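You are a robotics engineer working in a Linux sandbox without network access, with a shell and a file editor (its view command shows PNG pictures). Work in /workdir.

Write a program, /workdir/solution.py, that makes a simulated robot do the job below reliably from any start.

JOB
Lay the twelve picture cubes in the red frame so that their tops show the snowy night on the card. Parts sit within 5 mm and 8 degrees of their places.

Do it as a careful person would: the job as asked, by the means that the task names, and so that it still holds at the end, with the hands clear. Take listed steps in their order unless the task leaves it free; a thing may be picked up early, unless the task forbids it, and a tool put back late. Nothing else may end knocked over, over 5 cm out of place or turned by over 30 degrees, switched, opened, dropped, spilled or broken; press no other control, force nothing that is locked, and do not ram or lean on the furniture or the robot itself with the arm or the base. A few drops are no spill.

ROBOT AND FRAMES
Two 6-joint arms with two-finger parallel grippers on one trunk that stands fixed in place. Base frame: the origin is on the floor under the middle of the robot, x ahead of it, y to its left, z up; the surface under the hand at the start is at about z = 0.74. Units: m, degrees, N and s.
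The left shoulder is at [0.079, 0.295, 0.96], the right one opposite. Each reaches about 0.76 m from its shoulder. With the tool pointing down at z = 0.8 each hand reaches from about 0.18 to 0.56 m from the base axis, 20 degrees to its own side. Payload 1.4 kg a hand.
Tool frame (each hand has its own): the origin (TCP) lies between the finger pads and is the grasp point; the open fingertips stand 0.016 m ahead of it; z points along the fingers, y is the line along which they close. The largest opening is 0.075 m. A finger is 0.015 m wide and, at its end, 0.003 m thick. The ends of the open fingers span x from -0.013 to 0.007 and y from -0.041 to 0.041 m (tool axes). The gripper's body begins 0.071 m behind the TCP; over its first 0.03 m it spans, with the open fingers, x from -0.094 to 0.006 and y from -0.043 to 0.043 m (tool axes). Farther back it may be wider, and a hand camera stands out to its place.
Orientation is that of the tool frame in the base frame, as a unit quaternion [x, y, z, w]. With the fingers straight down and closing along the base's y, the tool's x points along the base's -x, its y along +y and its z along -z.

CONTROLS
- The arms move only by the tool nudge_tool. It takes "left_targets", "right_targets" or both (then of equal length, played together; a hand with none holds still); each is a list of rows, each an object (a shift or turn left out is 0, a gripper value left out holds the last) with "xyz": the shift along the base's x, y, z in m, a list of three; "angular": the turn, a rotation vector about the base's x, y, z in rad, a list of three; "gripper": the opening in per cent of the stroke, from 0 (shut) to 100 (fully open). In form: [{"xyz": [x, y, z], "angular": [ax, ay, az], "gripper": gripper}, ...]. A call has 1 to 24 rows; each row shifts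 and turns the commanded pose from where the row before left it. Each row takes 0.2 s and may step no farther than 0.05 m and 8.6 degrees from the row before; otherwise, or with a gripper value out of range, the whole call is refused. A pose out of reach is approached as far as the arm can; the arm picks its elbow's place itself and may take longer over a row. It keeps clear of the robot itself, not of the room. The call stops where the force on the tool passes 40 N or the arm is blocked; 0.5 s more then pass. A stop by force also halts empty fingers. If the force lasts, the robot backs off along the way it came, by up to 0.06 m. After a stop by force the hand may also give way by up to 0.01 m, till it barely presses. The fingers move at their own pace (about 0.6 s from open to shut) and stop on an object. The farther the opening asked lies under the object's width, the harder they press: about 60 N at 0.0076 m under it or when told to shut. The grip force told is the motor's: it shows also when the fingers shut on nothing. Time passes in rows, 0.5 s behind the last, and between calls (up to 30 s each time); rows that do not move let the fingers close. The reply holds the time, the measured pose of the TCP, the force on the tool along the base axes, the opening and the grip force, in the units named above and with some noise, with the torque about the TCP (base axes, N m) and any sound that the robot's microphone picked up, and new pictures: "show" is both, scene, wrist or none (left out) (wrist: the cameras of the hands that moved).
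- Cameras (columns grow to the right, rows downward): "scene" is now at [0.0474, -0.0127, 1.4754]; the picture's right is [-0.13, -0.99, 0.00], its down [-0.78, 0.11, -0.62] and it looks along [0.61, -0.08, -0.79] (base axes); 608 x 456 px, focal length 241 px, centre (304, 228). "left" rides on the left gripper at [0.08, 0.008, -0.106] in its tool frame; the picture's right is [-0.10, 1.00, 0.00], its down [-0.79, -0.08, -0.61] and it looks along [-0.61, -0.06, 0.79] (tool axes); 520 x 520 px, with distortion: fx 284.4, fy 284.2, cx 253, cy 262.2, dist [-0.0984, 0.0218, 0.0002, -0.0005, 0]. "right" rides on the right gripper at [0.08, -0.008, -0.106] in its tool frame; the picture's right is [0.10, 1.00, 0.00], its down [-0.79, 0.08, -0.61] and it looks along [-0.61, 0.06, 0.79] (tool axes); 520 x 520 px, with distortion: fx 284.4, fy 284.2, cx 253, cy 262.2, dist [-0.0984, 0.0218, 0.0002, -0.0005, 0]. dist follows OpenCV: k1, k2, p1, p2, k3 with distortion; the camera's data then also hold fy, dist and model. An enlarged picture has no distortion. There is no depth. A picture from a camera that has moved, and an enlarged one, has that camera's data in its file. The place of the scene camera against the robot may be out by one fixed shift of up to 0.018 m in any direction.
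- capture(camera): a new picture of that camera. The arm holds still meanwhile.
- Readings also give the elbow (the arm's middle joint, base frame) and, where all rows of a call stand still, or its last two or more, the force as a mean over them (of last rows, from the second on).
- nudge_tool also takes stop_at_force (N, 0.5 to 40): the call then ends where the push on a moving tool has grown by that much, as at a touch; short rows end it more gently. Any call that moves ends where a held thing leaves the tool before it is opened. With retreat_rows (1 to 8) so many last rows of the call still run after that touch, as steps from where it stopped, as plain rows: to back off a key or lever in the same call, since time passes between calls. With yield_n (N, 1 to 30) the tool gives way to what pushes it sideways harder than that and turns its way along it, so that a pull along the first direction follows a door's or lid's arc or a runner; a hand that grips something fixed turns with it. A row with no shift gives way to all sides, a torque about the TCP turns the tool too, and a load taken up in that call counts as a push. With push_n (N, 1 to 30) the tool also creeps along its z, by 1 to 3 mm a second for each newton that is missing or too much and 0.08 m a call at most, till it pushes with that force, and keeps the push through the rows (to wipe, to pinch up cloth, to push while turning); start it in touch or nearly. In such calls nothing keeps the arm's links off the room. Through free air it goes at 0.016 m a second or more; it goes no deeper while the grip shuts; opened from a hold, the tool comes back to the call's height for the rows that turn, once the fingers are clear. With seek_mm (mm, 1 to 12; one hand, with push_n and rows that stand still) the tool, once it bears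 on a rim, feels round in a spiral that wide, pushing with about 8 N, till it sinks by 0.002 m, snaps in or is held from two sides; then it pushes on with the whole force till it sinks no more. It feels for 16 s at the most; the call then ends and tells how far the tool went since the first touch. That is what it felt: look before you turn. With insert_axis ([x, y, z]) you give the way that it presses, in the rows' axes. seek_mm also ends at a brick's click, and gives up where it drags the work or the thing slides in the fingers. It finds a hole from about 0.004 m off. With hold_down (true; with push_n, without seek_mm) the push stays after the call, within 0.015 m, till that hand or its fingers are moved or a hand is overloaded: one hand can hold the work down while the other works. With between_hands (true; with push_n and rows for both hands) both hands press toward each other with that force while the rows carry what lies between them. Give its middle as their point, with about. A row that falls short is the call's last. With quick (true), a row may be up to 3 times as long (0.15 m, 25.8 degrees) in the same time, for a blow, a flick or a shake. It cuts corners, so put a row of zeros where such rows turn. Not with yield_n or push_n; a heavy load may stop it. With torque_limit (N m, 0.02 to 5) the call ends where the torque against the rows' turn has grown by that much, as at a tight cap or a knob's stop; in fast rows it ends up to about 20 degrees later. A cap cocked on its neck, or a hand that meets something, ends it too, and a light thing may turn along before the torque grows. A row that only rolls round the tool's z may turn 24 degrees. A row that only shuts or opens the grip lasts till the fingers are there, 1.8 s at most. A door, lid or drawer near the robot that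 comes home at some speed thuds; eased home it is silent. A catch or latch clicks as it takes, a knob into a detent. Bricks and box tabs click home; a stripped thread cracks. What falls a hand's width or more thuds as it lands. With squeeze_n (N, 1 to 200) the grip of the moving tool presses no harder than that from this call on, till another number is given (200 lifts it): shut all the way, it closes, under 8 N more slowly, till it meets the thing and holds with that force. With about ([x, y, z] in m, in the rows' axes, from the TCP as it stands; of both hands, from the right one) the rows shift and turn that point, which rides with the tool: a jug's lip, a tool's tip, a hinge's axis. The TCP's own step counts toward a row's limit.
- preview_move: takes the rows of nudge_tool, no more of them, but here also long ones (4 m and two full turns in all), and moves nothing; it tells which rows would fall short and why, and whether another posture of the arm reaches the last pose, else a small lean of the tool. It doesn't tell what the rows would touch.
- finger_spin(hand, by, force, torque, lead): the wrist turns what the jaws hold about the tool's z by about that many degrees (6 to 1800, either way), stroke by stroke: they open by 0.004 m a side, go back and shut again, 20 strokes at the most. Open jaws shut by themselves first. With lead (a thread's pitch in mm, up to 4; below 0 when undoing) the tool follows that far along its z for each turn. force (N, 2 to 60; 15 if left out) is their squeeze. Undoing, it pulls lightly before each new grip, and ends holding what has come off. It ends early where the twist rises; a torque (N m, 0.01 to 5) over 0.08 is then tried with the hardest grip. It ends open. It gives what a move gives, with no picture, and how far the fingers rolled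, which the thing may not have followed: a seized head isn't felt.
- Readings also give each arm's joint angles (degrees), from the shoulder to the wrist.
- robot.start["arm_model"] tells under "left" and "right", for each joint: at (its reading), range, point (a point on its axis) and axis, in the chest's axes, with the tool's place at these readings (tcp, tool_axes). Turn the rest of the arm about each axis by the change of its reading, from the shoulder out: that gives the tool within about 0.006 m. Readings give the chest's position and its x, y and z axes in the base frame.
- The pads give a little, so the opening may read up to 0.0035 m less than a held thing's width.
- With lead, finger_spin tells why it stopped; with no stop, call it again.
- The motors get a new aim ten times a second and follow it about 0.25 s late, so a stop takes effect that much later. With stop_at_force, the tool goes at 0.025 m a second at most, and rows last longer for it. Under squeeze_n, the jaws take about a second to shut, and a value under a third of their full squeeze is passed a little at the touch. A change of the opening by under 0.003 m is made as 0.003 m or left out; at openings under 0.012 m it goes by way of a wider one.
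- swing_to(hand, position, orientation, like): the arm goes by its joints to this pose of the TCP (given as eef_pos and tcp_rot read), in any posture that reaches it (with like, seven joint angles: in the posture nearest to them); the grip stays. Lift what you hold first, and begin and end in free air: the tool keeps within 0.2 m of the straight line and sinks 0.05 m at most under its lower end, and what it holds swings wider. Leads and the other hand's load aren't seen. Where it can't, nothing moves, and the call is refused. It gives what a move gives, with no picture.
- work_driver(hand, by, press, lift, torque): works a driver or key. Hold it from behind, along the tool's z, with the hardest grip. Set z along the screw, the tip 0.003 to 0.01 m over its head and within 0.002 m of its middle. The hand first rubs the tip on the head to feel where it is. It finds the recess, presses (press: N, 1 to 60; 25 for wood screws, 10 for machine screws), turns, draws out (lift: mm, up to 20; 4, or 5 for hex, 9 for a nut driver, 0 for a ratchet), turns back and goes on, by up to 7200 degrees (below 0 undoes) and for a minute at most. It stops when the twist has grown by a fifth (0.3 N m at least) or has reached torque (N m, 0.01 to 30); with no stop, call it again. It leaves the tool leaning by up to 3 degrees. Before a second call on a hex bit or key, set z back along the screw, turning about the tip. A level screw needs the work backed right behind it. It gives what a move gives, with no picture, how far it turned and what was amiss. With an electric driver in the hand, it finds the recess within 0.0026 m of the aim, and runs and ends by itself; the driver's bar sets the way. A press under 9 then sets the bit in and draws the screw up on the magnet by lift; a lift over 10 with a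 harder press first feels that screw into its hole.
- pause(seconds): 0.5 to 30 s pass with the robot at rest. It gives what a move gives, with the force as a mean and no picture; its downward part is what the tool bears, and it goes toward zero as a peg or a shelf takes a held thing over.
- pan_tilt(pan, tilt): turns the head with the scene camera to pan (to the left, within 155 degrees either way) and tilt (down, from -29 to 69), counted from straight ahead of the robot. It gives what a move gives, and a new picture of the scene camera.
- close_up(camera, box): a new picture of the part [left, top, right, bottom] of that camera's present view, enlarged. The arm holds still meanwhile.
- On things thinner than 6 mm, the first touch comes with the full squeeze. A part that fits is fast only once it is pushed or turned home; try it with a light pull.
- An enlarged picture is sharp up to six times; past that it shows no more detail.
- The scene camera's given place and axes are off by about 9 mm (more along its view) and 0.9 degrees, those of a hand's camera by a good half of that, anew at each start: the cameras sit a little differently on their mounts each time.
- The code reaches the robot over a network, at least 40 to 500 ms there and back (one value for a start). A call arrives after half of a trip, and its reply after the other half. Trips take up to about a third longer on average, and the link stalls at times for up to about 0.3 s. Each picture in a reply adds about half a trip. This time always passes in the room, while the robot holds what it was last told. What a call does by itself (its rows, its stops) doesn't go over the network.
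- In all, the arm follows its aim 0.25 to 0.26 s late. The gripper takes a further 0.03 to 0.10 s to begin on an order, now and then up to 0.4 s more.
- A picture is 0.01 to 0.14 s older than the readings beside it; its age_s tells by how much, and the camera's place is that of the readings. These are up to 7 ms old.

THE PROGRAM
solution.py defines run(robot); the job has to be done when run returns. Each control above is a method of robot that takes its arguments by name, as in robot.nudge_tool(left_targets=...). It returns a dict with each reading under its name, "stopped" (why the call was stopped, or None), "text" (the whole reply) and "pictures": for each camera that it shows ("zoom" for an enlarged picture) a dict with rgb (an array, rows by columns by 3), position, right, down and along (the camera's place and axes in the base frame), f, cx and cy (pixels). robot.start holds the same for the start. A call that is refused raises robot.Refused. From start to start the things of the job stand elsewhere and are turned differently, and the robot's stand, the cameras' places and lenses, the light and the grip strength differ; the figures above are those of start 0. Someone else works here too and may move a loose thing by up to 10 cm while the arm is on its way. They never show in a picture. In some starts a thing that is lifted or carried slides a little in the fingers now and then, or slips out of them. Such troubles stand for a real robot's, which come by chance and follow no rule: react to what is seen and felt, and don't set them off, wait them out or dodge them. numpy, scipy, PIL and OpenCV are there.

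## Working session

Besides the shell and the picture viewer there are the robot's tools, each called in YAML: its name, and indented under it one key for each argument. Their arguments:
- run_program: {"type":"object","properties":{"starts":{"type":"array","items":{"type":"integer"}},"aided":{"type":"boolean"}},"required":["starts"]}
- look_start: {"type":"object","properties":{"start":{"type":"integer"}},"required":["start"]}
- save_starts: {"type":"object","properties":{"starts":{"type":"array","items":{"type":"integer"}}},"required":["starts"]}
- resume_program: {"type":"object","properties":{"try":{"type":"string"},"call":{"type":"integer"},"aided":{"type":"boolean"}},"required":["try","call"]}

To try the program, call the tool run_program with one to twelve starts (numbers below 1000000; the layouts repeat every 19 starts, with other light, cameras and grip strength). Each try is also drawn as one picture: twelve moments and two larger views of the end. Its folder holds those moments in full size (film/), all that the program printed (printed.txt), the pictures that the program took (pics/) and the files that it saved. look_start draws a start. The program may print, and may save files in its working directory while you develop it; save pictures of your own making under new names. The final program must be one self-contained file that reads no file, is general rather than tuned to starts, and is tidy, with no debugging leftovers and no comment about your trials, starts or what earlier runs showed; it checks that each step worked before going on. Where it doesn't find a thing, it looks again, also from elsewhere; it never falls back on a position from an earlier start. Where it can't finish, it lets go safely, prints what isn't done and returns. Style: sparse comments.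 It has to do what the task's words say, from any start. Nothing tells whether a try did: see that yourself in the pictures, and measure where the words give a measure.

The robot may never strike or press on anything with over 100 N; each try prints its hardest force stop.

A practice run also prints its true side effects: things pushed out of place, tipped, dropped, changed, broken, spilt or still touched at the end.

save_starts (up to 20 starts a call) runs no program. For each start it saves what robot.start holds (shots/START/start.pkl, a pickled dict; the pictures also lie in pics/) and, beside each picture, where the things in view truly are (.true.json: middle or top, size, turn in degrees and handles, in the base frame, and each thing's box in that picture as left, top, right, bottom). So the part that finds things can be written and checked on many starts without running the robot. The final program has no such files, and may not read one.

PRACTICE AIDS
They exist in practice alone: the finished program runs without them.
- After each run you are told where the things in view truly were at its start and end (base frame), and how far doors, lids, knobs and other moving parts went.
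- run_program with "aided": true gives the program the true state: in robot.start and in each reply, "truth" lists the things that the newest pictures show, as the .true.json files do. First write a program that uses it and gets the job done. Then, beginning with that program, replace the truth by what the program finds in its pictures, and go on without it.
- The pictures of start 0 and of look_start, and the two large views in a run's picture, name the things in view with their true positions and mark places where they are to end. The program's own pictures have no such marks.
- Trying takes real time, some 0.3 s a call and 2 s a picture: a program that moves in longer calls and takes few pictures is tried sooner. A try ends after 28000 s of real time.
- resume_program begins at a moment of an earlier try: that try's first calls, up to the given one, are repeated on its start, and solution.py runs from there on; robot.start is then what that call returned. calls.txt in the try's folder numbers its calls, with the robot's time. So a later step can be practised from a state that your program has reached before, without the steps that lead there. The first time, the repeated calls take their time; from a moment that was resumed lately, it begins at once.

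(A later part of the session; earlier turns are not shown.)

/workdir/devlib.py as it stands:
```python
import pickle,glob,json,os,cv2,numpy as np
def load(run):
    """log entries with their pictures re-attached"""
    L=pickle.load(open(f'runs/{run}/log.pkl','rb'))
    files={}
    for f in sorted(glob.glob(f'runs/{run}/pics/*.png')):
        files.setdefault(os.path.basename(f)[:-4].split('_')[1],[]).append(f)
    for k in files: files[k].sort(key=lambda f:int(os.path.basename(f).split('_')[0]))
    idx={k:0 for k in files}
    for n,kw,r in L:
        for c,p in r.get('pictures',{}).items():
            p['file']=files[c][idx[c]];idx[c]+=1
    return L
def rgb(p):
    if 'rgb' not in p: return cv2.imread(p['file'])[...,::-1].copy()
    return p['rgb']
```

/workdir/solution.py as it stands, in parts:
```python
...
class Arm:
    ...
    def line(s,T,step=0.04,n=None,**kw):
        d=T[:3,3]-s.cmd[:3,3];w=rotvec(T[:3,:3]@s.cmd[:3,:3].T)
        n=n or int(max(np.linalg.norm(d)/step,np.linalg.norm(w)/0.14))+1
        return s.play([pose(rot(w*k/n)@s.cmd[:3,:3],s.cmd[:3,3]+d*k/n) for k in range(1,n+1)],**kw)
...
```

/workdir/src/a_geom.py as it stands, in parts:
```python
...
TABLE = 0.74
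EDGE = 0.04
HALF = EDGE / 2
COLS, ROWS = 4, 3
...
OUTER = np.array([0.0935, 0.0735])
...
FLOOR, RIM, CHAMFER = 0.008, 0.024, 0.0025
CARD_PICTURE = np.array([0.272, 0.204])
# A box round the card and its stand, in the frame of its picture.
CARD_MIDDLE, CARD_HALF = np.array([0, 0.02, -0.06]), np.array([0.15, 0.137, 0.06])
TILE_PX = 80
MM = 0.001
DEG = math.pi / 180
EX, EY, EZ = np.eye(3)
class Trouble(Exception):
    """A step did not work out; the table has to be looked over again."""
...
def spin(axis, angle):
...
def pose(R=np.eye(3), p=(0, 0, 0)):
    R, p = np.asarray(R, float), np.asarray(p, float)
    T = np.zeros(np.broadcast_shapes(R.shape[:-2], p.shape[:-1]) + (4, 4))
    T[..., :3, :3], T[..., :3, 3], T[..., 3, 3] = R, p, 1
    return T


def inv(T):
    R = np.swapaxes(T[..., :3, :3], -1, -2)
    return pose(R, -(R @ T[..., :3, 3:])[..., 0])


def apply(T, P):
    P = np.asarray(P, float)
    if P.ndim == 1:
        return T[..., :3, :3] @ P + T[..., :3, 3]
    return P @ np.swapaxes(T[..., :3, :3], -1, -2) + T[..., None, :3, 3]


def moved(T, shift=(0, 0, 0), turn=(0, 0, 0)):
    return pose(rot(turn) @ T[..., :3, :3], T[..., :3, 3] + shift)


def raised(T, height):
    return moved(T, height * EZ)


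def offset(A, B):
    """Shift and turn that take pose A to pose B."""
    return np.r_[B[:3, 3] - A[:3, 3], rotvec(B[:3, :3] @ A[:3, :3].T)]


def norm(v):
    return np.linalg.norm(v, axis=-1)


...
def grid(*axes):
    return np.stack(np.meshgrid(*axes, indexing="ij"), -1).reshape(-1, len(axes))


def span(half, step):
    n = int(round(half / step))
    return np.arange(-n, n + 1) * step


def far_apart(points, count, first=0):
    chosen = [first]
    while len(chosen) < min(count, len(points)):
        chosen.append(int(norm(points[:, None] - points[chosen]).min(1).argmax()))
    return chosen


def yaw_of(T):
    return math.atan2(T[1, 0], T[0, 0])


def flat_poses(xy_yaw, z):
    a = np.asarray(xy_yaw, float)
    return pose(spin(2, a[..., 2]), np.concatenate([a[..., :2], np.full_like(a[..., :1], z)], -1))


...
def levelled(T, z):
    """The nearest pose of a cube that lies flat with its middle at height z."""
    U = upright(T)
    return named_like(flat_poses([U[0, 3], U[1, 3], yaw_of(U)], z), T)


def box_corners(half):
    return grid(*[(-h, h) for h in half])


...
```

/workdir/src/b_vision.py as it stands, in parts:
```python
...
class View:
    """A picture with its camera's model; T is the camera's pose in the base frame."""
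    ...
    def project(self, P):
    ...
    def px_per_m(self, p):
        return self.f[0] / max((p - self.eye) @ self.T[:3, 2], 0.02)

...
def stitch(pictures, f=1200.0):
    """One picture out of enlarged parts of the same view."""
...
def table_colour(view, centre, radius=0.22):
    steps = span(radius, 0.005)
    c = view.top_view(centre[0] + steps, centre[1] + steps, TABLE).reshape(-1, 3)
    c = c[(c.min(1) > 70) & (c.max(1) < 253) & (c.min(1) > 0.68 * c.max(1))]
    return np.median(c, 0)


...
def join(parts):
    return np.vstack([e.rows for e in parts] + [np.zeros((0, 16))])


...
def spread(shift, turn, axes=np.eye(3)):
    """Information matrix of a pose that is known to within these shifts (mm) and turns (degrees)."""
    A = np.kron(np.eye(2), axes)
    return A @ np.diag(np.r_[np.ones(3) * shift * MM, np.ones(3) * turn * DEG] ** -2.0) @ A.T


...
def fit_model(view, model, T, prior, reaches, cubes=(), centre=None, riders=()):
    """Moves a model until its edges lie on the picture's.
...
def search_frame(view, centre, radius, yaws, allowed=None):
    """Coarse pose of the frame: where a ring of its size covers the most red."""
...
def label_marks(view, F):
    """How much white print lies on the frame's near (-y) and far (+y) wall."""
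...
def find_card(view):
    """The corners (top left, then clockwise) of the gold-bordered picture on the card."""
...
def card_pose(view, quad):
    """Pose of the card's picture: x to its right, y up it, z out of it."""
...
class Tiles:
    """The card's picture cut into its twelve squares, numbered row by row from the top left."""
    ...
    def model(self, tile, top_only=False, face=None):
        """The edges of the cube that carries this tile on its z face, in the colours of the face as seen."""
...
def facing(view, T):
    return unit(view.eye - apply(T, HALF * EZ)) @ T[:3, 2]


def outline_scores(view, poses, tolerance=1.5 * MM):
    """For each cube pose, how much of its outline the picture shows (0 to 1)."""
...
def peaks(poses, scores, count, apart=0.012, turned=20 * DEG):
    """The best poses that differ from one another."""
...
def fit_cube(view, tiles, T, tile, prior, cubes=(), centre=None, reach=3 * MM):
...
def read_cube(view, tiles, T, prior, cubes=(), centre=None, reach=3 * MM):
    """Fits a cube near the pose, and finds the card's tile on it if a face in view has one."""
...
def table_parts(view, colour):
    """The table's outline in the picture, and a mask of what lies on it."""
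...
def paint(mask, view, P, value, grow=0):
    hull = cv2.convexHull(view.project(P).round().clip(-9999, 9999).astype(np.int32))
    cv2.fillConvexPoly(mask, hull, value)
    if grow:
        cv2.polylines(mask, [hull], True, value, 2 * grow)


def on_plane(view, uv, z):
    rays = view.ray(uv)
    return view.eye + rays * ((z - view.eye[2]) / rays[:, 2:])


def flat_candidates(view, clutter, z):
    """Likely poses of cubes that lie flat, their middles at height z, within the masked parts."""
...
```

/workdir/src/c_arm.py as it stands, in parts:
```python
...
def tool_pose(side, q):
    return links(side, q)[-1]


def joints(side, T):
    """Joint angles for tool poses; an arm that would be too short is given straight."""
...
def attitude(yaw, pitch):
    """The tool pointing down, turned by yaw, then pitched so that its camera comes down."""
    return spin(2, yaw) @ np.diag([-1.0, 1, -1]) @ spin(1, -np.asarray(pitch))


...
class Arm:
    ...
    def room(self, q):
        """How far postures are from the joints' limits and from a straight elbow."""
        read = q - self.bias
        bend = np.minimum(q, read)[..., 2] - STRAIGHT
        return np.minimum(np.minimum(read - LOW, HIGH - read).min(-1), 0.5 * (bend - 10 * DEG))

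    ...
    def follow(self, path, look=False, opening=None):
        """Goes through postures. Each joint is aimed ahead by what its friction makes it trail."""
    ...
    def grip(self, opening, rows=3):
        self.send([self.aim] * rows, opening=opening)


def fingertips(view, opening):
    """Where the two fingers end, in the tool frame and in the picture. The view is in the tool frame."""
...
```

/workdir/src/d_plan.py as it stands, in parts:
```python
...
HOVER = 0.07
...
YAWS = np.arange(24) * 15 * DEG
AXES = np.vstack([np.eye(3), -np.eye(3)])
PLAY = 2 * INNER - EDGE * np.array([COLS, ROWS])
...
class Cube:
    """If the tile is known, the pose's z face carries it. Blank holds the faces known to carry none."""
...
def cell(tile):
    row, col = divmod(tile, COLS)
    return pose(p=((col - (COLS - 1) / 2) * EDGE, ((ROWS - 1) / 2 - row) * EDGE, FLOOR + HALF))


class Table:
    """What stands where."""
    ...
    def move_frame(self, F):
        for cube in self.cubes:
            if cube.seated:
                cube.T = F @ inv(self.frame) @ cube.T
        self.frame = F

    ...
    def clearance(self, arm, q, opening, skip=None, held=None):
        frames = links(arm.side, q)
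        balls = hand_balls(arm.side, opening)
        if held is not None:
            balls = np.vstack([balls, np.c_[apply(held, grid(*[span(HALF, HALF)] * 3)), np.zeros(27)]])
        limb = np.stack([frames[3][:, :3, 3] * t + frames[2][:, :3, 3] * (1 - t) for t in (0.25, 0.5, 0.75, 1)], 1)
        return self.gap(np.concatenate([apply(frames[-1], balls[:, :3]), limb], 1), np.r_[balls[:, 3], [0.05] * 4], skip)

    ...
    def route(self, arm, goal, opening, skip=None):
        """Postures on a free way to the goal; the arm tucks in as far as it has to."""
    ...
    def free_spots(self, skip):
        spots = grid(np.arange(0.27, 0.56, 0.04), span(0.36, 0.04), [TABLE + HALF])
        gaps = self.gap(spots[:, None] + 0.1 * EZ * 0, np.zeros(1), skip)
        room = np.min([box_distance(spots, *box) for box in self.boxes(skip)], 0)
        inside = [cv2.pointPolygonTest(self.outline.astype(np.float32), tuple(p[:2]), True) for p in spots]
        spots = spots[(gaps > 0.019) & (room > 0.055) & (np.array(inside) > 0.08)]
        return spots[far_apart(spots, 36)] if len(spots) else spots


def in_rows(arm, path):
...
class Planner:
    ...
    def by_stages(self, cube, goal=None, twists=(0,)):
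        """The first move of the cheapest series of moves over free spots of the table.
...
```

```bash
cd /workdir && python3 - <<'E'
s=open('/workdir/src/a_geom.py').read()
s=s.replace("CARD_PICTURE = np.array([0.272, 0.204])","CARD_PICTURE = np.array([0.265, 0.199])")
s=s.replace("np.array([0, 0.02, -0.06]), np.array([0.15, 0.137, 0.06])","np.array([0, 0.015, -0.06]), np.array([0.151, 0.134, 0.06])")
open('/workdir/src/a_geom.py','w').write(s)
s=open('/workdir/src/d_plan.py').read()
s=s.replace("spots[:, None] + 0.1 * EZ * 0, np.zeros(1), skip)","spots[:, None], np.zeros(1), skip)")
open('/workdir/src/d_plan.py','w').write(s)
E
cat > src/e_task.py <<'E'


# ---------------------------------------------------------------- the job

class Job:
    def __init__(self, robot):
        self.robot = robot
        self.arms = [Arm(robot, "left"), Arm(robot, "right")]
        self.table = self.tiles = self.colour = self.corner = self.head = None
        self.scene_fix = np.eye(4)

    # ------------------------------------------------------------ getting about

    def travel(self, arm, goal, opening=None, skip=None, look=True):
        for other in self.arms:
            if other is not arm:
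                self.park(other)
        width = arm.opening if opening is None else opening
        arm.follow(self.table.route(arm, goal, width, skip), look, opening)

    def park(self, arm):
        if np.abs(arm.q - PARK).max() > 8 * DEG:
            if self.table is None:
                arm.follow(in_rows(arm, np.linspace(arm.q, PARK, 60)))
            else:
                arm.follow(self.table.route(arm, PARK, arm.opening))

    # ------------------------------------------------------------ looking over the table

    def photograph(self):
        """A sharp picture of the whole table from the head."""
        for arm in self.arms:
            self.park(arm)
        if self.head is None:
            self.head = View(self.robot.pan_tilt(pan=0, tilt=54)["pictures"]["scene"])
        uv = self.head.project(np.array([(x, y, z) for x, z in ((0.16, TABLE), (0.87, 1.0)) for y in (-0.64, 0.64)]))
        low, high = np.maximum(uv.min(0), 0), np.minimum(uv.max(0), self.head.size)
        size = self.head.size * self.head.f[0] / 1200
        starts = [np.linspace(a, b - s, math.ceil((b - a - 2) / (s - 2))) for a, b, s in zip(low, high, size)]
        view = View(stitch([self.robot.close_up(camera="scene", box=[*map(float, at), *map(float, at + size)])
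                            ["pictures"]["zoom"] for at in grid(*starts)]))
        view.T = self.scene_fix @ view.T
        return view

    def first_look(self):
        view = self.photograph()
        quad = find_card(view)
        if quad is None:
            raise Trouble("the card was not found")
        score, F = search_frame(view, (0.47, 0), (0.3, 0.5), np.arange(0, 180, 4) * DEG)
        fit = fit_model(view, frame_edges, F, spread(20, (1, 1, 5)), (8, 5, 3, 2))
        if fit.support < 0.4:
            raise Trouble("the frame was not found")
        # The frame's known size shows how far the head's camera is out along its view.
        x, y, _ = on_plane(view, view.project(fit.T[:3, 3]), TABLE)[0]
        F = flat_poses([x, y, yaw_of(fit.T)], TABLE)
        self.scene_fix = F @ inv(fit.T) @ self.scene_fix
        view.T = F @ inv(fit.T) @ view.T
        near, far = label_marks(view, F)
        if far > near:
            F = F @ pose(spin(2, math.pi))
        self.tiles, self.colour = Tiles(view, quad), table_colour(view, F[:3, 3])
        self.table = Table(F, card_pose(view, quad), on_plane(view, table_parts(view, self.colour)[0], TABLE)[:, :2])
        # Filling from the farthest corner leaves the tightest places nearest to the arms.
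        self.corner = np.where((F[:3, 3] - (0.06, 0, TABLE)) @ F[:3, :2] > 0, 1, -1)
        self.table.cubes = self.loose_cubes(view, [])

    def loose_cubes(self, view, known):
        """The cubes that lie flat on the table in this view, besides the known ones."""
        clutter = table_parts(view, self.colour)[1]
        paint(clutter, view, apply(self.table.frame, grid((-OUTER[0], OUTER[0]), (-OUTER[1], OUTER[1]), (0, RIM))), 0, 2)
        paint(clutter, view, apply(self.table.card @ pose(p=CARD_MIDDLE * (1, 1, 0)), box_corners(CARD_HALF * (1, 1, 0))), 0, 2)
        found = []
        for score, T in flat_candidates(view, clutter, TABLE + HALF):
            if score > 0.3 and not any(s.tile is not None and overlap(s.T, T) for s in found):
                found.append(read_cube(view, self.tiles, T, spread((5, 5, 3), (1, 1, 6))))
                found[-1].support *= score > 0.42
        cubes = []
        for s in sorted(found, key=lambda s: -s.merit):
            others = known + cubes
            if (s.tile is not None or s.support > 0.6) and len(others) < COLS * ROWS and not any(
                    overlap(c.T, s.T) or (s.tile is not None and c.tile == s.tile) for c in others):
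                cubes.append(Cube(levelled(s.T, TABLE + HALF), s.tile))
        log('cubes', [(c.tile, c.T[:2, 3].round(3).tolist()) for c in cubes])  #dev
        return cubes

    def survey(self):
        """Finds the frame and every cube afresh."""
        view = self.photograph()
        table = self.table
        fit = self.find_frame(view, table.frame, spread((8, 8, 1), (0.3, 0.3, 4)), 0.14)
        table.move_frame(flat_poses([*fit.T[:2, 3], yaw_of(fit.T)], TABLE))
        seated = []
        for tile in range(COLS * ROWS):
            others = [c.T for c in table.cubes if c.seated and c.tile != tile]
            s = fit_cube(view, self.tiles, table.frame @ cell(tile), tile, spread((4, 4, 0.5), (0.5, 0.5, 4)), others)
            if s.match > 0.7 and self.sits(s.T, table.frame, tile):
                seated.append(Cube(s.T, tile))
                seated[-1].seated = True
        table.cubes = seated + self.loose_cubes(view, seated)
        log('survey seated', [c.tile for c in seated])  #dev

    @staticmethod
    def sits(T, F, tile):
        d = offset(cell(tile), inv(F) @ T)
        return norm(d[:2]) < 4.3 * MM and abs(d[2]) < 2.5 * MM and norm(d[3:5]) < 3.5 * DEG and abs(d[5]) < 6 * DEG

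    def find_frame(self, view, guess, prior, radius, cubes=(), reach=4 * MM):
        """Fits the frame, with the cubes in it, near the guess; failing that, within the radius."""
        seated = [c for c in self.table.cubes if c.seated]
        riders = [(inv(self.table.frame) @ c.T, self.tiles.model(c.tile, top_only=True), spread(1, 1.5)) for c in seated]
        px = max(reach * view.px_per_m(guess[:3, 3]), 4)
        fit = fit_model(view, frame_edges, guess, prior, (px, 0.55 * px, 2.5, 2), cubes, riders=riders)
        if fit.support < 0.55 and radius:
            _, start = search_frame(view, guess[:2, 3], radius, yaw_of(guess) + span(40, 4) * DEG)
            other = fit_model(view, frame_edges, start, spread(12, 3), (1.6 * px, px, 0.55 * px, 2.5, 2), cubes, riders=riders)
            fit = max(fit, other, key=lambda f: f.support)
        log('frame', round(fit.support, 2), offset(guess, fit.T))  #dev
        if fit.support < 0.35:
            raise Trouble("the frame is not where it was")
        for cube, X in zip(seated, fit.riders):
            cube.T = self.table.frame @ X
        return fit

    # ------------------------------------------------------------ calibrating the arms on the frame

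    def viewpoints(self, arm, count):
        yaw, pitch, distance = grid(YAWS, np.radians([-20, 0, 15, 28]), (0.22, 0.28)).T
        R = attitude(yaw, pitch)
        sight = apply(arm.mount, distance[:, None] * (0, -math.sin(18 * DEG), math.cos(18 * DEG)))
        q = joints(arm.side, pose(R, self.table.frame[:3, 3] - (R @ sight[..., None])[..., 0]))
        q = q[arm.room(q) > 10 * DEG]
        q = q[self.table.clearance(arm, q, STROKE) > 0.042]
        if len(q) < 3:
            raise Trouble(f"the {arm.name} hand can't get a view of the frame")
        q = q[far_apart(q * (2, 1, 1, 1, 1, 0.6), count, norm(q - q.mean(0)).argmin())]
        return q[np.argsort(q[:, 5])]

    def calibrate(self):
        """Finds each arm's joint offsets and its camera's mount from views of the frame and of the fingers."""
        sights, tips = [], []
        first, mounts = self.table.frame, [arm.mount for arm in self.arms]

        def settle(x):
            for arm, mount, y in zip(self.arms, mounts, x[3:].reshape(2, 12)):
                arm.bias, arm.mount = y[:6], moved(mount, y[6:9], y[9:])
            return moved(first, (x[0], x[1], 0), x[2] * EZ)

        def misfit(x):
            F = settle(x)
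            out = [x / np.r_[0.012, 0.012, DEG, np.tile(np.repeat((2 * DEG, 0.006, 0.6 * DEG), (6, 3, 3)), 2)]]
            for arm, read, seen, weight in sights:
                out.append(weight @ offset(F, tool_pose(arm.side, read + arm.bias) @ arm.mount @ seen))
            for arm, view, P, uv in tips:
                view.T = arm.mount
                out.append((view.project(P) - uv).ravel() / 0.2)
            return np.concatenate(out)

        x, F = np.zeros(27), first
        for arm in self.arms:
            pictures = []
            for q in self.viewpoints(arm, 6):
                self.travel(arm, q, STROKE)
                if not pictures:
                    arm.balance = self.colour / table_colour(arm.view(), first[:3, 3], 0.15)
                view = arm.view()
                pictures.append(arm.picture["rgb"])
                try:
                    fit = self.find_frame(view, F, spread(15, 3), 0.13, reach=8 * MM)
                except Trouble:
                    continue
                doubt = np.linalg.inv(fit.info + spread(50, 10)) + np.linalg.inv(spread(1.3, 0.35))
                sights.append((arm, arm.read, inv(view.T) @ fit.T, np.linalg.cholesky(np.linalg.inv(doubt)).T))
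                x = least_squares(misfit, x, x_scale=0.01).x
                F = settle(x)
            if sum(sight[0] is arm for sight in sights) < 3:
                raise Trouble(f"the {arm.name} hand's camera does not find the frame")
            # The fingers alone are dark in every picture.
            view = View(dict(arm.picture, rgb=np.max(pictures, 0)), arm.mount)
            tips.append((arm, view, *fingertips(view, arm.opening)))
            x = least_squares(misfit, x, x_scale=0.01).x
            F = settle(x)
        log('calib', x[:3], np.degrees(x[3:9]), x[9:15], np.degrees(x[15:21]), x[21:], '\n', misfit(x)[27:].round(1))  #dev
        shift = F @ inv(first)
        self.scene_fix = shift @ self.scene_fix
        self.table.frame, self.table.card = F, shift @ self.table.card
        self.table.outline = self.table.outline @ shift[:2, :2].T + shift[:2, 3]
        for cube in self.table.cubes:
            cube.T = shift @ cube.T

    # ------------------------------------------------------------ picking up

    def sight(self, arm, cube, guess, doubt):
        """The cube's pose as the hand's camera shows it, within about `doubt` of the guess."""
        view = arm.view()
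        near = [c.T for c in self.table.cubes if c is not cube and norm(c.T[:3, 3] - guess[:3, 3]) < 0.15]
        prior = spread((6, 6, 3), (1.2, 1.2, 6))
        best = fit_cube(view, self.tiles, guess, cube.tile, prior, near)
        if best.support < 0.75:
            shifts = grid(span(doubt, 0.002), span(doubt, 0.002), span(16, 4) * DEG)
            poses = pose(spin(2, shifts[:, 2]) @ guess[:3, :3], guess[:3, 3] + shifts * (1, 1, 0))
            for _, T in peaks(poses, outline_scores(view, poses), 4, 0.005, 7 * DEG):
                best = max(best, fit_cube(view, self.tiles, T, cube.tile, prior, near), key=lambda s: s.merit)
        log('sight', cube.tile, round(best.support, 2), round(best.match, 2), offset(guess, best.T))  #dev
        shown = cube.tile is not None and facing(view, best.T) > 0.45
        if best.support < 0.35 or (best.match < 0.45 if shown else best.support < 0.5):
            raise Trouble("a cube is not where it was")
        return best.T

    def check_hold(self, arm, cube):
        """Measures how the cube sits in the fingers."""
        if not EDGE - 0.005 < arm.opening < EDGE + 0.004:
            raise Trouble("the fingers don't hold the cube")
        view = View(arm.picture, arm.mount, arm.balance)
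        prior = spread((5, 1.5, 5), (1.5, 8, 1.5))
        best = fit_cube(view, self.tiles, arm.held, cube.tile, prior)
        if best.support < 0.7:
            x, z, turn = grid(span(0.02, 0.002), span(0.016, 0.002), span(44, 4) * DEG).T
            poses = pose(spin(1, turn) @ arm.held[:3, :3], arm.held[:3, 3] + np.c_[x, 0 * x, z])
            for _, T in peaks(poses, outline_scores(view, poses), 5, 0.005, 7 * DEG):
                best = max(best, fit_cube(view, self.tiles, T, cube.tile, prior), key=lambda s: s.merit)
        log('hold', cube.tile, round(best.support, 2), round(best.match, 2), arm.opening, best.T[:3, 3], offset(arm.held, best.T))  #dev
        if best.support > 0.4:
            arm.held = best.T
        return best.support > 0.4

    def pick(self, step):
        arm, cube = step.arm, step.cube
        self.travel(arm, joints(arm.side, raised(cube.T @ step.grasp, HOVER)), step.opening)
        seen = self.sight(arm, cube, cube.T, 0.022)
        cube.T = levelled(seen, TABLE + HALF)
        if self.table.clearance(arm, joints(arm.side, cube.T @ step.grasp)[None], step.opening, cube)[0] < MM:
            raise Trouble("no room for the fingers")
        above = cube.T[2, 3] + HALF + 0.014 - apply(cube.T @ step.grasp, TIP)[2]
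        arm.line(raised(seen @ step.grasp, above), look=True)
        for attempt in range(4):
            seen = self.sight(arm, cube, seen, 0.01)
            miss = offset(arm.T, seen @ step.grasp)
            log('miss', miss)  #dev
            if abs(miss[2]) < 1.5 * MM and norm(miss[:2]) < 3 * MM and norm(miss[3:]) < 3 * DEG or attempt == 3:
                break
            arm.line(seen @ step.grasp, 0.012, look=True)
        arm.grip(EDGE - 0.008)
        if not EDGE - 0.005 < arm.opening < EDGE + 0.004:
            raise Trouble("the fingers did not close on the cube")
        arm.held = squared(inv(arm.T) @ seen)
        arm.line(raised(arm.T, HOVER), 0.02, look=True)
        self.check_hold(arm, cube)

    # ------------------------------------------------------------ putting down

    def let_go(self, arm, opening, height=HOVER):
        arm.grip(opening)
        arm.held = None
        arm.line(raised(arm.T, height), 0.02, look=True)

    def set_down(self, arm, cube, tool):
        self.travel(arm, joints(arm.side, raised(tool, HOVER)), skip=cube)
        self.check_hold(arm, cube)
        tool = raised(tool, TABLE - MM - apply(tool @ arm.held, CORNERS)[:, 2].min())
        arm.line(raised(tool, 0.012), 0.02)
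        arm.line(tool, 0.006)
        cube.T = levelled(arm.T @ arm.held, TABLE + HALF)
        self.let_go(arm, EDGE + 0.018)
        cube.T = levelled(self.sight(arm, cube, cube.T, 0.02), TABLE + HALF)

    def place(self, arm, cube):
        Placing(self, arm, cube).carry_out()

    # ------------------------------------------------------------ the order of work

    def due(self):
        """The loose cubes whose neighbours on the filled side are in."""
        done = {c.tile for c in self.table.cubes if c.seated}
        return [c for c in self.table.cubes if not c.seated and c.tile is not None
                and all(n is None or n in done for n in neighbours(c.tile, self.corner))]

    def next_step(self):
        for opening in (0.06, 0.05):
            planner = Planner(self.table, self.arms, opening)
            steps = [s for s in map(planner.direct, self.due()) if s]
            best = min(steps, key=lambda s: s.cost, default=None)
            if best is None or best.cost > 2.5:
                steps += [s for s in map(planner.by_stages, self.due()) if s]
            if steps:
                return min(steps, key=lambda s: s.cost)
        planner = Planner(self.table, self.arms, STROKE)
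        steps = [planner.by_stages(c, twists=np.radians([0, -12, 12, -24, 24])) for c in self.due()]
        return min(filter(None, steps), key=lambda s: s.cost, default=None)

    def withdraw(self):
        for arm in self.arms:
            if arm.T[2, 3] < TABLE + 0.25:
                self.let_go(arm, max(arm.opening, EDGE + 0.01), max(TABLE + 0.11 - arm.T[2, 3], 0.005))

    def work(self):
        self.first_look()
        self.calibrate()
        troubles = 0
        while troubles < 5:
            try:
                step = self.next_step()
                if step is None:
                    break
                log('STEP', step.cube.tile, step.arm.name, round(step.cost, 2), step.cube.T[:2, 3], round(math.degrees(math.acos(-(step.cube.T @ step.grasp)[2, 2]))), None if step.to is None else step.to[:3, 3])  #dev
                self.pick(step)
                if step.to is None:
                    self.place(step.arm, step.cube)
                else:
                    self.set_down(step.arm, step.cube, step.to)
            except Trouble as trouble:
                log('TROUBLE', trouble)  #dev
                troubles += 1
                self.withdraw()
                self.survey()
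        self.survey()
        print("seated", sum(c.seated for c in self.table.cubes), "troubles", troubles)


def overlap(A, B):
    return norm(A[:3, 3] - B[:3, 3]) < 0.034


def squared(held):
    """A cube's pose in the tool frame once the fingers have centred it and lie flat on it."""
    axis = max(AXES @ held[:3, :3].T, key=lambda a: a[1])
    return moved(held, -held[1, 3] * EY, np.cross(axis, EY))


def neighbours(tile, way):
    """The tiles next to this one along the frame's x and y, in the given directions; None for a wall."""
    row, col = divmod(tile, COLS)
    return [r * COLS + c if 0 <= r < ROWS and 0 <= c < COLS else None
            for r, c in ((row, col + way[0]), (row - way[1], col))]


class Placing:
    """Lowers a held cube beside its neighbours and nudges it up to them, by sight.

    Lateral positions count from where the cube lies when all are packed into the first corner, away from it.
    """

    def __init__(self, job, arm, cube):
        self.job, self.arm, self.cube, self.table = job, arm, cube, job.table
        self.away = -job.corner
        self.packed = moved(cell(cube.tile), np.r_[job.corner * PLAY / 2, 0])
        self.F = self.table.frame
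        self.error = None

    def goal(self, lateral, bottom):
        return moved(self.packed, np.r_[self.away * lateral, bottom - FLOOR])

    def observe(self, first=False):
        arm = self.arm
        if not self.job.check_hold(arm, self.cube):
            raise Trouble("the cube can't be made out in the fingers")
        prior = spread(5, 1.5) if first else spread((3, 3, 1.5), 0.6)
        self.F = self.job.find_frame(arm.view(), self.F, prior, 0.13 * first, [arm.T @ arm.held], (7 if first else 4) * MM).T
        self.table.move_frame(flat_poses([*self.F[:2, 3], yaw_of(self.F)], TABLE))
        self.error = offset(self.packed, inv(self.F) @ arm.T @ arm.held)
        self.lateral, self.bottom = self.away * self.error[:2], self.error[2] + FLOOR
        log('  at', self.lateral * 1000, round(self.bottom * 1000, 1), np.degrees(self.error[3:]))  #dev

    def go(self, lateral, bottom):
        log('  go', lateral * np.ones(2) * 1000, round(bottom * 1000, 1))  #dev
        self.arm.line(self.F @ self.goal(lateral, bottom) @ inv(self.arm.held), 0.008, look=True)
        self.observe()

    def steer(self, lateral, bottom, least, most, tries=5, slack=2.5 * MM):
        """Corrects until the cube is within the lateral bounds, level and at the height."""
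        for attempt in range(tries + 1):
            if ((self.lateral >= least).all() and (self.lateral <= most).all() and abs(self.bottom - bottom) < slack
                    and np.abs(self.error[3:]).max() < (1.3 + 0.2 * attempt) * DEG):
                return True
            if attempt < tries:
                self.go(lateral, bottom)
        return False

    def protrusion(self):
        """How far the cubes on the filled side stand out into this cell."""
        out = np.zeros(2)
        for other in self.table.cubes:
            if other.seated:
                P = (apply(inv(self.table.frame) @ other.T, CORNERS) - self.packed[:3, 3])[:, :2] * self.away
                for axis in (0, 1):
                    if P[:, axis].mean() < -HALF and abs(P[:, 1 - axis].mean() - HALF / 2) < EDGE:
                        out[axis] = max(out[axis], P[:, axis].max() + HALF)
        return out

    def release_height(self):
        """The lowest the cube's bottom can go with the fingers clear of the other cubes."""
        bottoms = FLOOR + np.arange(0, 0.035, 0.0005)
        tools = np.array([self.table.frame @ self.goal(0, b) @ inv(self.arm.held) for b in bottoms])
        free = self.table.clearance(self.arm, joints(self.arm.side, tools), EDGE + 0.006, self.cube) > 2 * MM
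        return bottoms[np.flatnonzero(~free).max(initial=0)]

    def carry_out(self):
        job, arm, cube = self.job, self.arm, self.cube
        top = FLOOR + EDGE
        last = np.array([n is None for n in neighbours(cube.tile, self.away)])
        first = np.array([n is None for n in neighbours(cube.tile, job.corner)])
        job.travel(arm, joints(arm.side, self.F @ self.goal(4 * MM, top + 0.022) @ inv(arm.held)), skip=cube)
        self.observe(first=True)
        clear = self.protrusion()
        if not first.all():
            self.go(clear + 4 * MM, top + 0.007)
            self.steer(clear + 4 * MM, top + 0.007, clear + 2.2 * MM, clear + 8 * MM, slack=5 * MM)
        lateral = np.where(last, 0.3 * MM, clear + 3 * MM)
        self.go(clear + 4 * MM, RIM + 0.005)
        if self.bottom > top - 0.008:
            raise Trouble("the cube does not go down beside its neighbours")
        self.steer(lateral, RIM + 0.004, np.where(first, 1.2 * MM, -0.003), np.where(last, 2.2 * MM, 0.008))
        bottom = self.release_height()
        self.go(lateral, bottom)
        for _ in range(2):
            if self.bottom > max(bottom + 2.5 * MM, RIM - CHAMFER - MM):
                self.steer(lateral, RIM + 0.003, np.where(first, 1.2 * MM, -0.003), np.where(last, 1.8 * MM, 0.008))
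                self.go(lateral, bottom)
        self.steer(-0.3 * MM, bottom, -0.003, 1.2 * MM, 3)
        job.let_go(arm, EDGE + 0.008, 0.05)
        self.verify()

    def verify(self):
        job, cube, view = self.job, self.cube, self.arm.view()
        guess = self.F @ self.packed
        self.F = job.find_frame(view, self.F, spread(3, 0.8), 0, [guess]).T
        others = [self.F @ inv(self.table.frame) @ c.T for c in self.table.cubes if c.seated]
        self.table.move_frame(flat_poses([*self.F[:2, 3], yaw_of(self.F)], TABLE))
        s = fit_cube(view, job.tiles, self.F @ self.packed, cube.tile, spread((4, 4, 3), (3, 3, 4)), others)
        log('PLACED', cube.tile, round(s.match, 2), round(s.support, 2), offset(self.packed, inv(self.F) @ s.T) * np.r_[self.away, 1, 1, 1, 1])  #dev
        cube.T = self.table.frame @ inv(self.F) @ s.T
        if s.match < 0.7 or not job.sits(s.T, self.F, cube.tile):
            raise Trouble("the cube does not sit in its place")
        cube.T, cube.seated = levelled(cube.T, TABLE + FLOOR + HALF), True


def run(robot):
    Job(robot).work()
E
cat > src/z_dev.py <<'E'


import pickle, time, traceback
LOG = []
REC = None
def log(*a, **k):
    n = len(REC.log) - 1 if REC else 0
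    LOG.append((n, a, k))
    if k: return
    def f(x):
        if isinstance(x, np.ndarray):
            if x.shape == (6,) and a[0] != 'calib': x = x / np.r_[[MM] * 3, [DEG] * 3]; return np.array2string(x, precision=1, suppress_small=True, max_line_width=300)
            return np.array2string(x, precision=4 if np.abs(x).max() < 0.7 else 1, suppress_small=True, max_line_width=300)
        return str(x)
    with open('dev.txt', 'a') as o: print(n, *map(f, a), file=o)
class Rec:
    def __init__(s, robot):
        s._r = robot; s.start = robot.start; s.Refused = robot.Refused; s.log = [('start', {}, s.strip(robot.start))]
    def strip(s, r):
        return {**r, 'pictures': {c: {k: v for k, v in p.items() if k != 'rgb'} for c, p in r.get('pictures', {}).items()}}
    def __getattr__(s, n):
        f = getattr(s._r, n)
        def g(**kw):
            r = f(**kw); s.log.append((n, kw, s.strip(r))); return r
        return g
_run = run
def run(robot):
    global REC
    REC = Rec(robot)
    try: _run(REC)
    except Exception: print(traceback.format_exc()[-900:])
    finally:
        pickle.dump(REC.log, open('log.pkl', 'wb')); pickle.dump(LOG, open('dev.pkl', 'wb'))
        print('troubles:', [(n, str(a[1])[:60]) for n, a, k in LOG if a[0] == 'TROUBLE'], 'cpu', round(time.process_time()))
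E
cat > build.py <<'E'
import sys,re
parts=['a_geom','b_vision','c_arm','d_plan','e_task']
s=''.join(open(f'/workdir/src/{p}.py').read() for p in parts)
if 'final' in sys.argv: s=''.join(l for l in s.splitlines(True) if not l.rstrip().endswith('#dev'))
else: s+=open('/workdir/src/z_dev.py').read()
compile(s,'solution.py','exec')
open('/workdir/solution.py','w').write(s);print(len(s.splitlines()),'lines')
E
python3 build.py
cat > t18.py <<'E'
import time,sys
from solution import *
import solution
from devlib import load,rgb
np.set_printoptions(precision=3,suppress=True,linewidth=200)
solution.log=lambda *a,**k:None
class Fake:
    def __init__(s,L):
        s.start=L[0][2]
        for p in s.start['pictures'].values(): p['rgb']=rgb(p)
def scene(L):
    k=[i for i,(n,kw,r) in enumerate(L) if n=='pan_tilt'][0];Z=[]
    for n,kw,r in L[k+1:]:
        if n!='close_up': break
        p=r['pictures']['zoom'];p['rgb']=rgb(p);Z.append(p)
    return View(stitch(Z))
for s in (2,5,28,10,13,17):
    L=load(f'005_start{s}');job=Job(Fake(L));job.photograph=lambda:scene(L)
    job.first_look();print('start',s,len(job.table.cubes),job.corner,[len(job.viewpoints(a,6)) for a in job.arms]);out=[];t0=time.time()
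    for _ in range(40):
        st=job.next_step()
        if st is None: break
        c=st.cube;out.append(f"{c.tile}{st.arm.name[0]}{'' if st.to is None else '>'}:{st.cost:.1f}/{math.degrees(math.asin(-(c.T@st.grasp)[2,0])):.0f}"+('' if st.to is None else f"/{math.degrees(math.asin(-st.to[2,0])):.0f}"))
        if st.to is None: c.T=job.table.frame@cell(c.tile);c.seated=True
        else: c.T=levelled(st.to@inv(st.grasp),TABLE+HALF)
    print(' '.join(out),'|',sum(c.seated for c in job.table.cubes),round(time.time()-t0))
E
python3 t18.py
```

```text
1538 lines
start 2 12 [1 1] [6, 6]
3r:1.3/45 2r:0.6/30 7r>:4.5/-0/-0 7r>:2.9/-30/50 7r:0.0/-0 11r:0.0/-0 6r:0.2/20 10r:0.1/-10 1r>:4.6/-0/-0 1r>:3.0/-30/50 1r:0.1/10 5l:1.1/45 9r:0.4/25 0r:1.3/-0 4r:0.0/5 8l>:3.0/50/-32 8r:0.0/-0 | 12 9
start 5 12 [-1  1] [6, 6]
0l:0.0/-0 4r>:1.8/10/10 4l:0.0/-0 1r>:3.4/40/-32 1l:0.0/-0 2l:0.0/-0 5l:0.0/5 6r:0.1/10 3l:0.5/30 7r>:3.0/50/-32 7r:0.0/5 8l>:4.4/5/-0 8l>:2.9/-30/50 8l:0.0/-0 9l:0.1/15 10r:0.0/5 11r>:2.2/30/30 11r:0.0/-0 | 12 9
start 28 12 [-1 -1] [6, 6]
8l>:3.3/50/-32 8l:0.2/20 9l:0.1/10 4r:0.2/15 5l:0.2/15 10l:0.6/30 6r:0.3/20 11l>:2.6/40/40 11l:0.0/-0 7r>:3.0/50/-32 7r:0.0/-0 0r>:3.2/50/50 0r:0.1/10 1r>:3.0/50/-32 1r:0.0/5 2l:0.5/30 3l:0.2/5 | 12 7
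start 10 12 [1 1] [6, 6]
3r:0.1/15 2l:2.1/55 1r>:3.9/50/-32 1r:0.4/25 0r:0.6/30 7r>:3.0/50/-32 7r:0.0/5 11r:0.0/5 6r:0.3/10 5l>:1.9/-0/-0 5r:0.3/20 4r:0.4/25 10r>:2.2/25/30 10r:0.1/5 9l:0.8/35 8l>:3.3/50/-32 8r:0.2/15 | 12 8
start 13 12 [1 1] [6, 6]
3r:0.9/40 2r:1.8/55 7r>:3.2/50/-32 7r:0.0/5 6r:0.1/10 11r:0.5/25 10r:0.0/-0 1r>:4.9/-0/-0 1r>:3.3/-30/50 1r:0.4/20 0r:0.5/25 5l:0.7/35 4r:0.2/20 9r:1.3/-15 8l>:3.1/50/-32 8r:0.1/10 | 12 5
start 17 12 [-1 -1] [3, 6]
8r>:3.3/50/-32 8r:0.3/20 4r:0.1/15 0r:0.4/25 9l>:2.7/25/20 9r:0.4/25 5r:0.1/15 1r>:3.0/50/-32 1r:0.0/-0 10r>:7.7/50/50 10r:0.4/25 6r:0.7/35 2l:1.3/45 11l:1.6/55 7r>:3.3/50/-32 7r:0.3/20 3l:0.9/40 | 12 9
```

run_program:
  starts: [5,2,28]
  aided: true

```text
start 5: the program crashed; ended at 265 s after 164 calls; force stops 0; side effects: none; picture: runs/006_start5/film.png
truly, at the start (base frame, m): red cube frame middle [0.352, 0.107, 0.752], turned -87.0 degrees; picture cube middle [0.463, 0.428, 0.76], turned 87.0 degrees; picture cube middle [0.357, -0.351, 0.76], turned -116.0 degrees; picture cube middle [0.43, 0.337, 0.76], turned -8.0 degrees; picture cube middle [0.564, 0.074, 0.76], turned -159.0 degrees; picture cube middle [0.556, -0.154, 0.76], turned 38.0 degrees; picture cube middle [0.522, 0.235, 0.76], turned -126.0 degrees; picture cube middle [0.476, -0.392, 0.76], turned -171.0 degrees; picture cube middle [0.426, -0.122, 0.76], turned -65.0 degrees; picture cube middle [0.505, 0.157, 0.76], turned -84.0 degrees; picture cube middle [0.476, -0.224, 0.76], turned 165.0 degrees; picture cube middle [0.64, -0.292, 0.76], turned -2.0 degrees
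truly, at the end (base frame, m): red cube frame middle [0.352, 0.107, 0.752], turned -87.0 degrees; picture cube middle [0.39, 0.171, 0.769], turned -87.0 degrees; picture cube middle [0.389, 0.114, 0.769], turned -136.0 degrees; picture cube middle [0.43, 0.337, 0.76], turned -8.0 degrees; picture cube middle [0.564, 0.074, 0.76], turned -159.0 degrees; picture cube middle [0.35, 0.163, 0.769], turned -87.0 degrees; picture cube middle [0.522, 0.235, 0.76], turned -126.0 degrees; picture cube middle [0.476, -0.392, 0.76], turned -171.0 degrees; picture cube middle [0.426, -0.122, 0.76], turned -65.0 degrees; picture cube middle [0.505, 0.157, 0.76], turned -84.0 degrees; picture cube middle [0.572, 0.429, 0.76], turned 18.0 degrees; picture cube middle [0.476, -0.224, 0.76], turned 165.0 degrees; picture cube middle [0.64, -0.292, 0.76], turned -2.0 degrees
seated 1 troubles 4
Traceback (most recent call last):
  File "solution.py", line 1537, in run
    pickle.dump(REC.log, open('log.pkl', 'wb')); pickle.dump(LOG, open('dev.pkl', 'wb'))
                                                 ~~~~~~~~~~~^^^^^^^^^^^^^^^^^^^^^^^^^^^^
_pickle.PicklingError: Can't pickle <class '<run_path>.Trouble'>: import of module '<run_path>' failed

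start 2: the program crashed; ended at 167 s after 146 calls; force stops 0; side effects: none; picture: runs/006_start2/film.png
truly, at the start (base frame, m): red cube frame middle [0.473, -0.14, 0.752], turned -90.0 degrees; picture cube middle [0.418, 0.019, 0.76], turned 96.0 degrees; picture cube middle [0.3, -0.365, 0.76], turned -122.0 degrees; picture cube middle [0.595, -0.071, 0.76], turned -38.0 degrees; picture cube middle [0.455, 0.214, 0.76], turned -139.0 degrees; picture cube middle [0.501, -0.449, 0.76], turned 169.0 degrees; picture cube middle [0.541, 0.084, 0.76], turned 2.0 degrees; picture cube middle [0.577, -0.441, 0.76], turned -100.0 degrees; picture cube middle [0.428, -0.298, 0.76], turned -125.0 degrees; picture cube middle [0.458, 0.143, 0.76], turned -124.0 degrees; picture cube middle [0.488, 0.02, 0.76], turned 176.0 degrees; picture cube middle [0.312, -0.219, 0.76], turned 76.0 degrees; picture cube middle [0.426, -0.526, 0.76], turned 80.0 degrees
truly, at the end (base frame, m): red cube frame middle [0.473, -0.14, 0.752], turned -90.0 degrees; picture cube middle [0.418, 0.019, 0.76], turned 96.0 degrees; picture cube middle [0.3, -0.365, 0.76], turned -122.0 degrees; picture cube middle [0.595, -0.071, 0.76], turned -38.0 degrees; picture cube middle [0.515, -0.2, 0.769], turned -90.0 degrees; picture cube middle [0.501, -0.449, 0.76], turned 169.0 degrees; picture cube middle [0.541, 0.084, 0.76], turned 2.0 degrees; picture cube middle [0.577, -0.441, 0.76], turned -100.0 degrees; picture cube middle [0.428, -0.298, 0.76], turned -125.0 degrees; picture cube middle [0.458, 0.143, 0.76], turned -124.0 degrees; picture cube middle [0.488, 0.02, 0.76], turned 176.0 degrees; picture cube middle [0.312, -0.219, 0.76], turned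 76.0 degrees; picture cube middle [0.426, -0.526, 0.76], turned 80.0 degrees
seated 1 troubles 5
Traceback (most recent call last):
  File "solution.py", line 1537, in run
    pickle.dump(REC.log, open('log.pkl', 'wb')); pickle.dump(LOG, open('dev.pkl', 'wb'))
                                                 ~~~~~~~~~~~^^^^^^^^^^^^^^^^^^^^^^^^^^^^
_pickle.PicklingError: Can't pickle <class '<run_path>.Trouble'>: import of module '<run_path>' failed

start 28: the program crashed; ended at 506 s after 264 calls; force stops 0; side effects: none; picture: runs/006_start28/film.png
truly, at the start (base frame, m): red cube frame middle [0.405, -0.026, 0.752], turned 172.0 degrees; picture cube middle [0.64, -0.043, 0.76], turned -32.0 degrees; picture cube middle [0.555, -0.356, 0.76], turned -117.0 degrees; picture cube middle [0.616, 0.354, 0.76], turned 157.0 degrees; picture cube middle [0.511, 0.383, 0.76], turned 31.0 degrees; picture cube middle [0.309, -0.154, 0.76], turned 169.0 degrees; picture cube middle [0.354, 0.402, 0.76], turned -13.0 degrees; picture cube middle [0.57, -0.231, 0.76], turned -119.0 degrees; picture cube middle [0.481, -0.213, 0.76], turned -58.0 degrees; picture cube middle [0.492, 0.165, 0.76], turned -115.0 degrees; picture cube middle [0.272, 0.187, 0.76], turned 169.0 degrees; picture cube middle [0.611, 0.128, 0.76], turned 175.0 degrees; picture cube middle [0.619, 0.054, 0.76], turned 49.0 degrees
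truly, at the end (base frame, m): red cube frame middle [0.405, -0.026, 0.752], turned 172.0 degrees; picture cube middle [0.64, -0.043, 0.76], turned -32.0 degrees; picture cube middle [0.555, -0.356, 0.76], turned -117.0 degrees; picture cube middle [0.616, 0.354, 0.76], turned 157.0 degrees; picture cube middle [0.511, 0.383, 0.76], turned 31.0 degrees; picture cube middle [0.466, -0.034, 0.769], turned 171.0 degrees; picture cube middle [0.426, -0.028, 0.769], turned 171.0 degrees; picture cube middle [0.381, -0.043, 0.769], turned 171.0 degrees; picture cube middle [0.481, -0.213, 0.76], turned -58.0 degrees; picture cube middle [0.472, 0.005, 0.769], turned 172.0 degrees; picture cube middle [0.432, 0.012, 0.769], turned 172.0 degrees; picture cube middle [0.393, 0.017, 0.769], turned 172.0 degrees; picture cube middle [0.352, 0.023, 0.769], turned 172.0 degrees
seated 6 troubles 5
Traceback (most recent call last):
  File "solution.py", line 1537, in run
    pickle.dump(REC.log, open('log.pkl', 'wb')); pickle.dump(LOG, open('dev.pkl', 'wb'))
                                                 ~~~~~~~~~~~^^^^^^^^^^^^^^^^^^^^^^^^^^^^
_pickle.PicklingError: Can't pickle <class '<run_path>.Trouble'>: import of module '<run_path>' failed
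```

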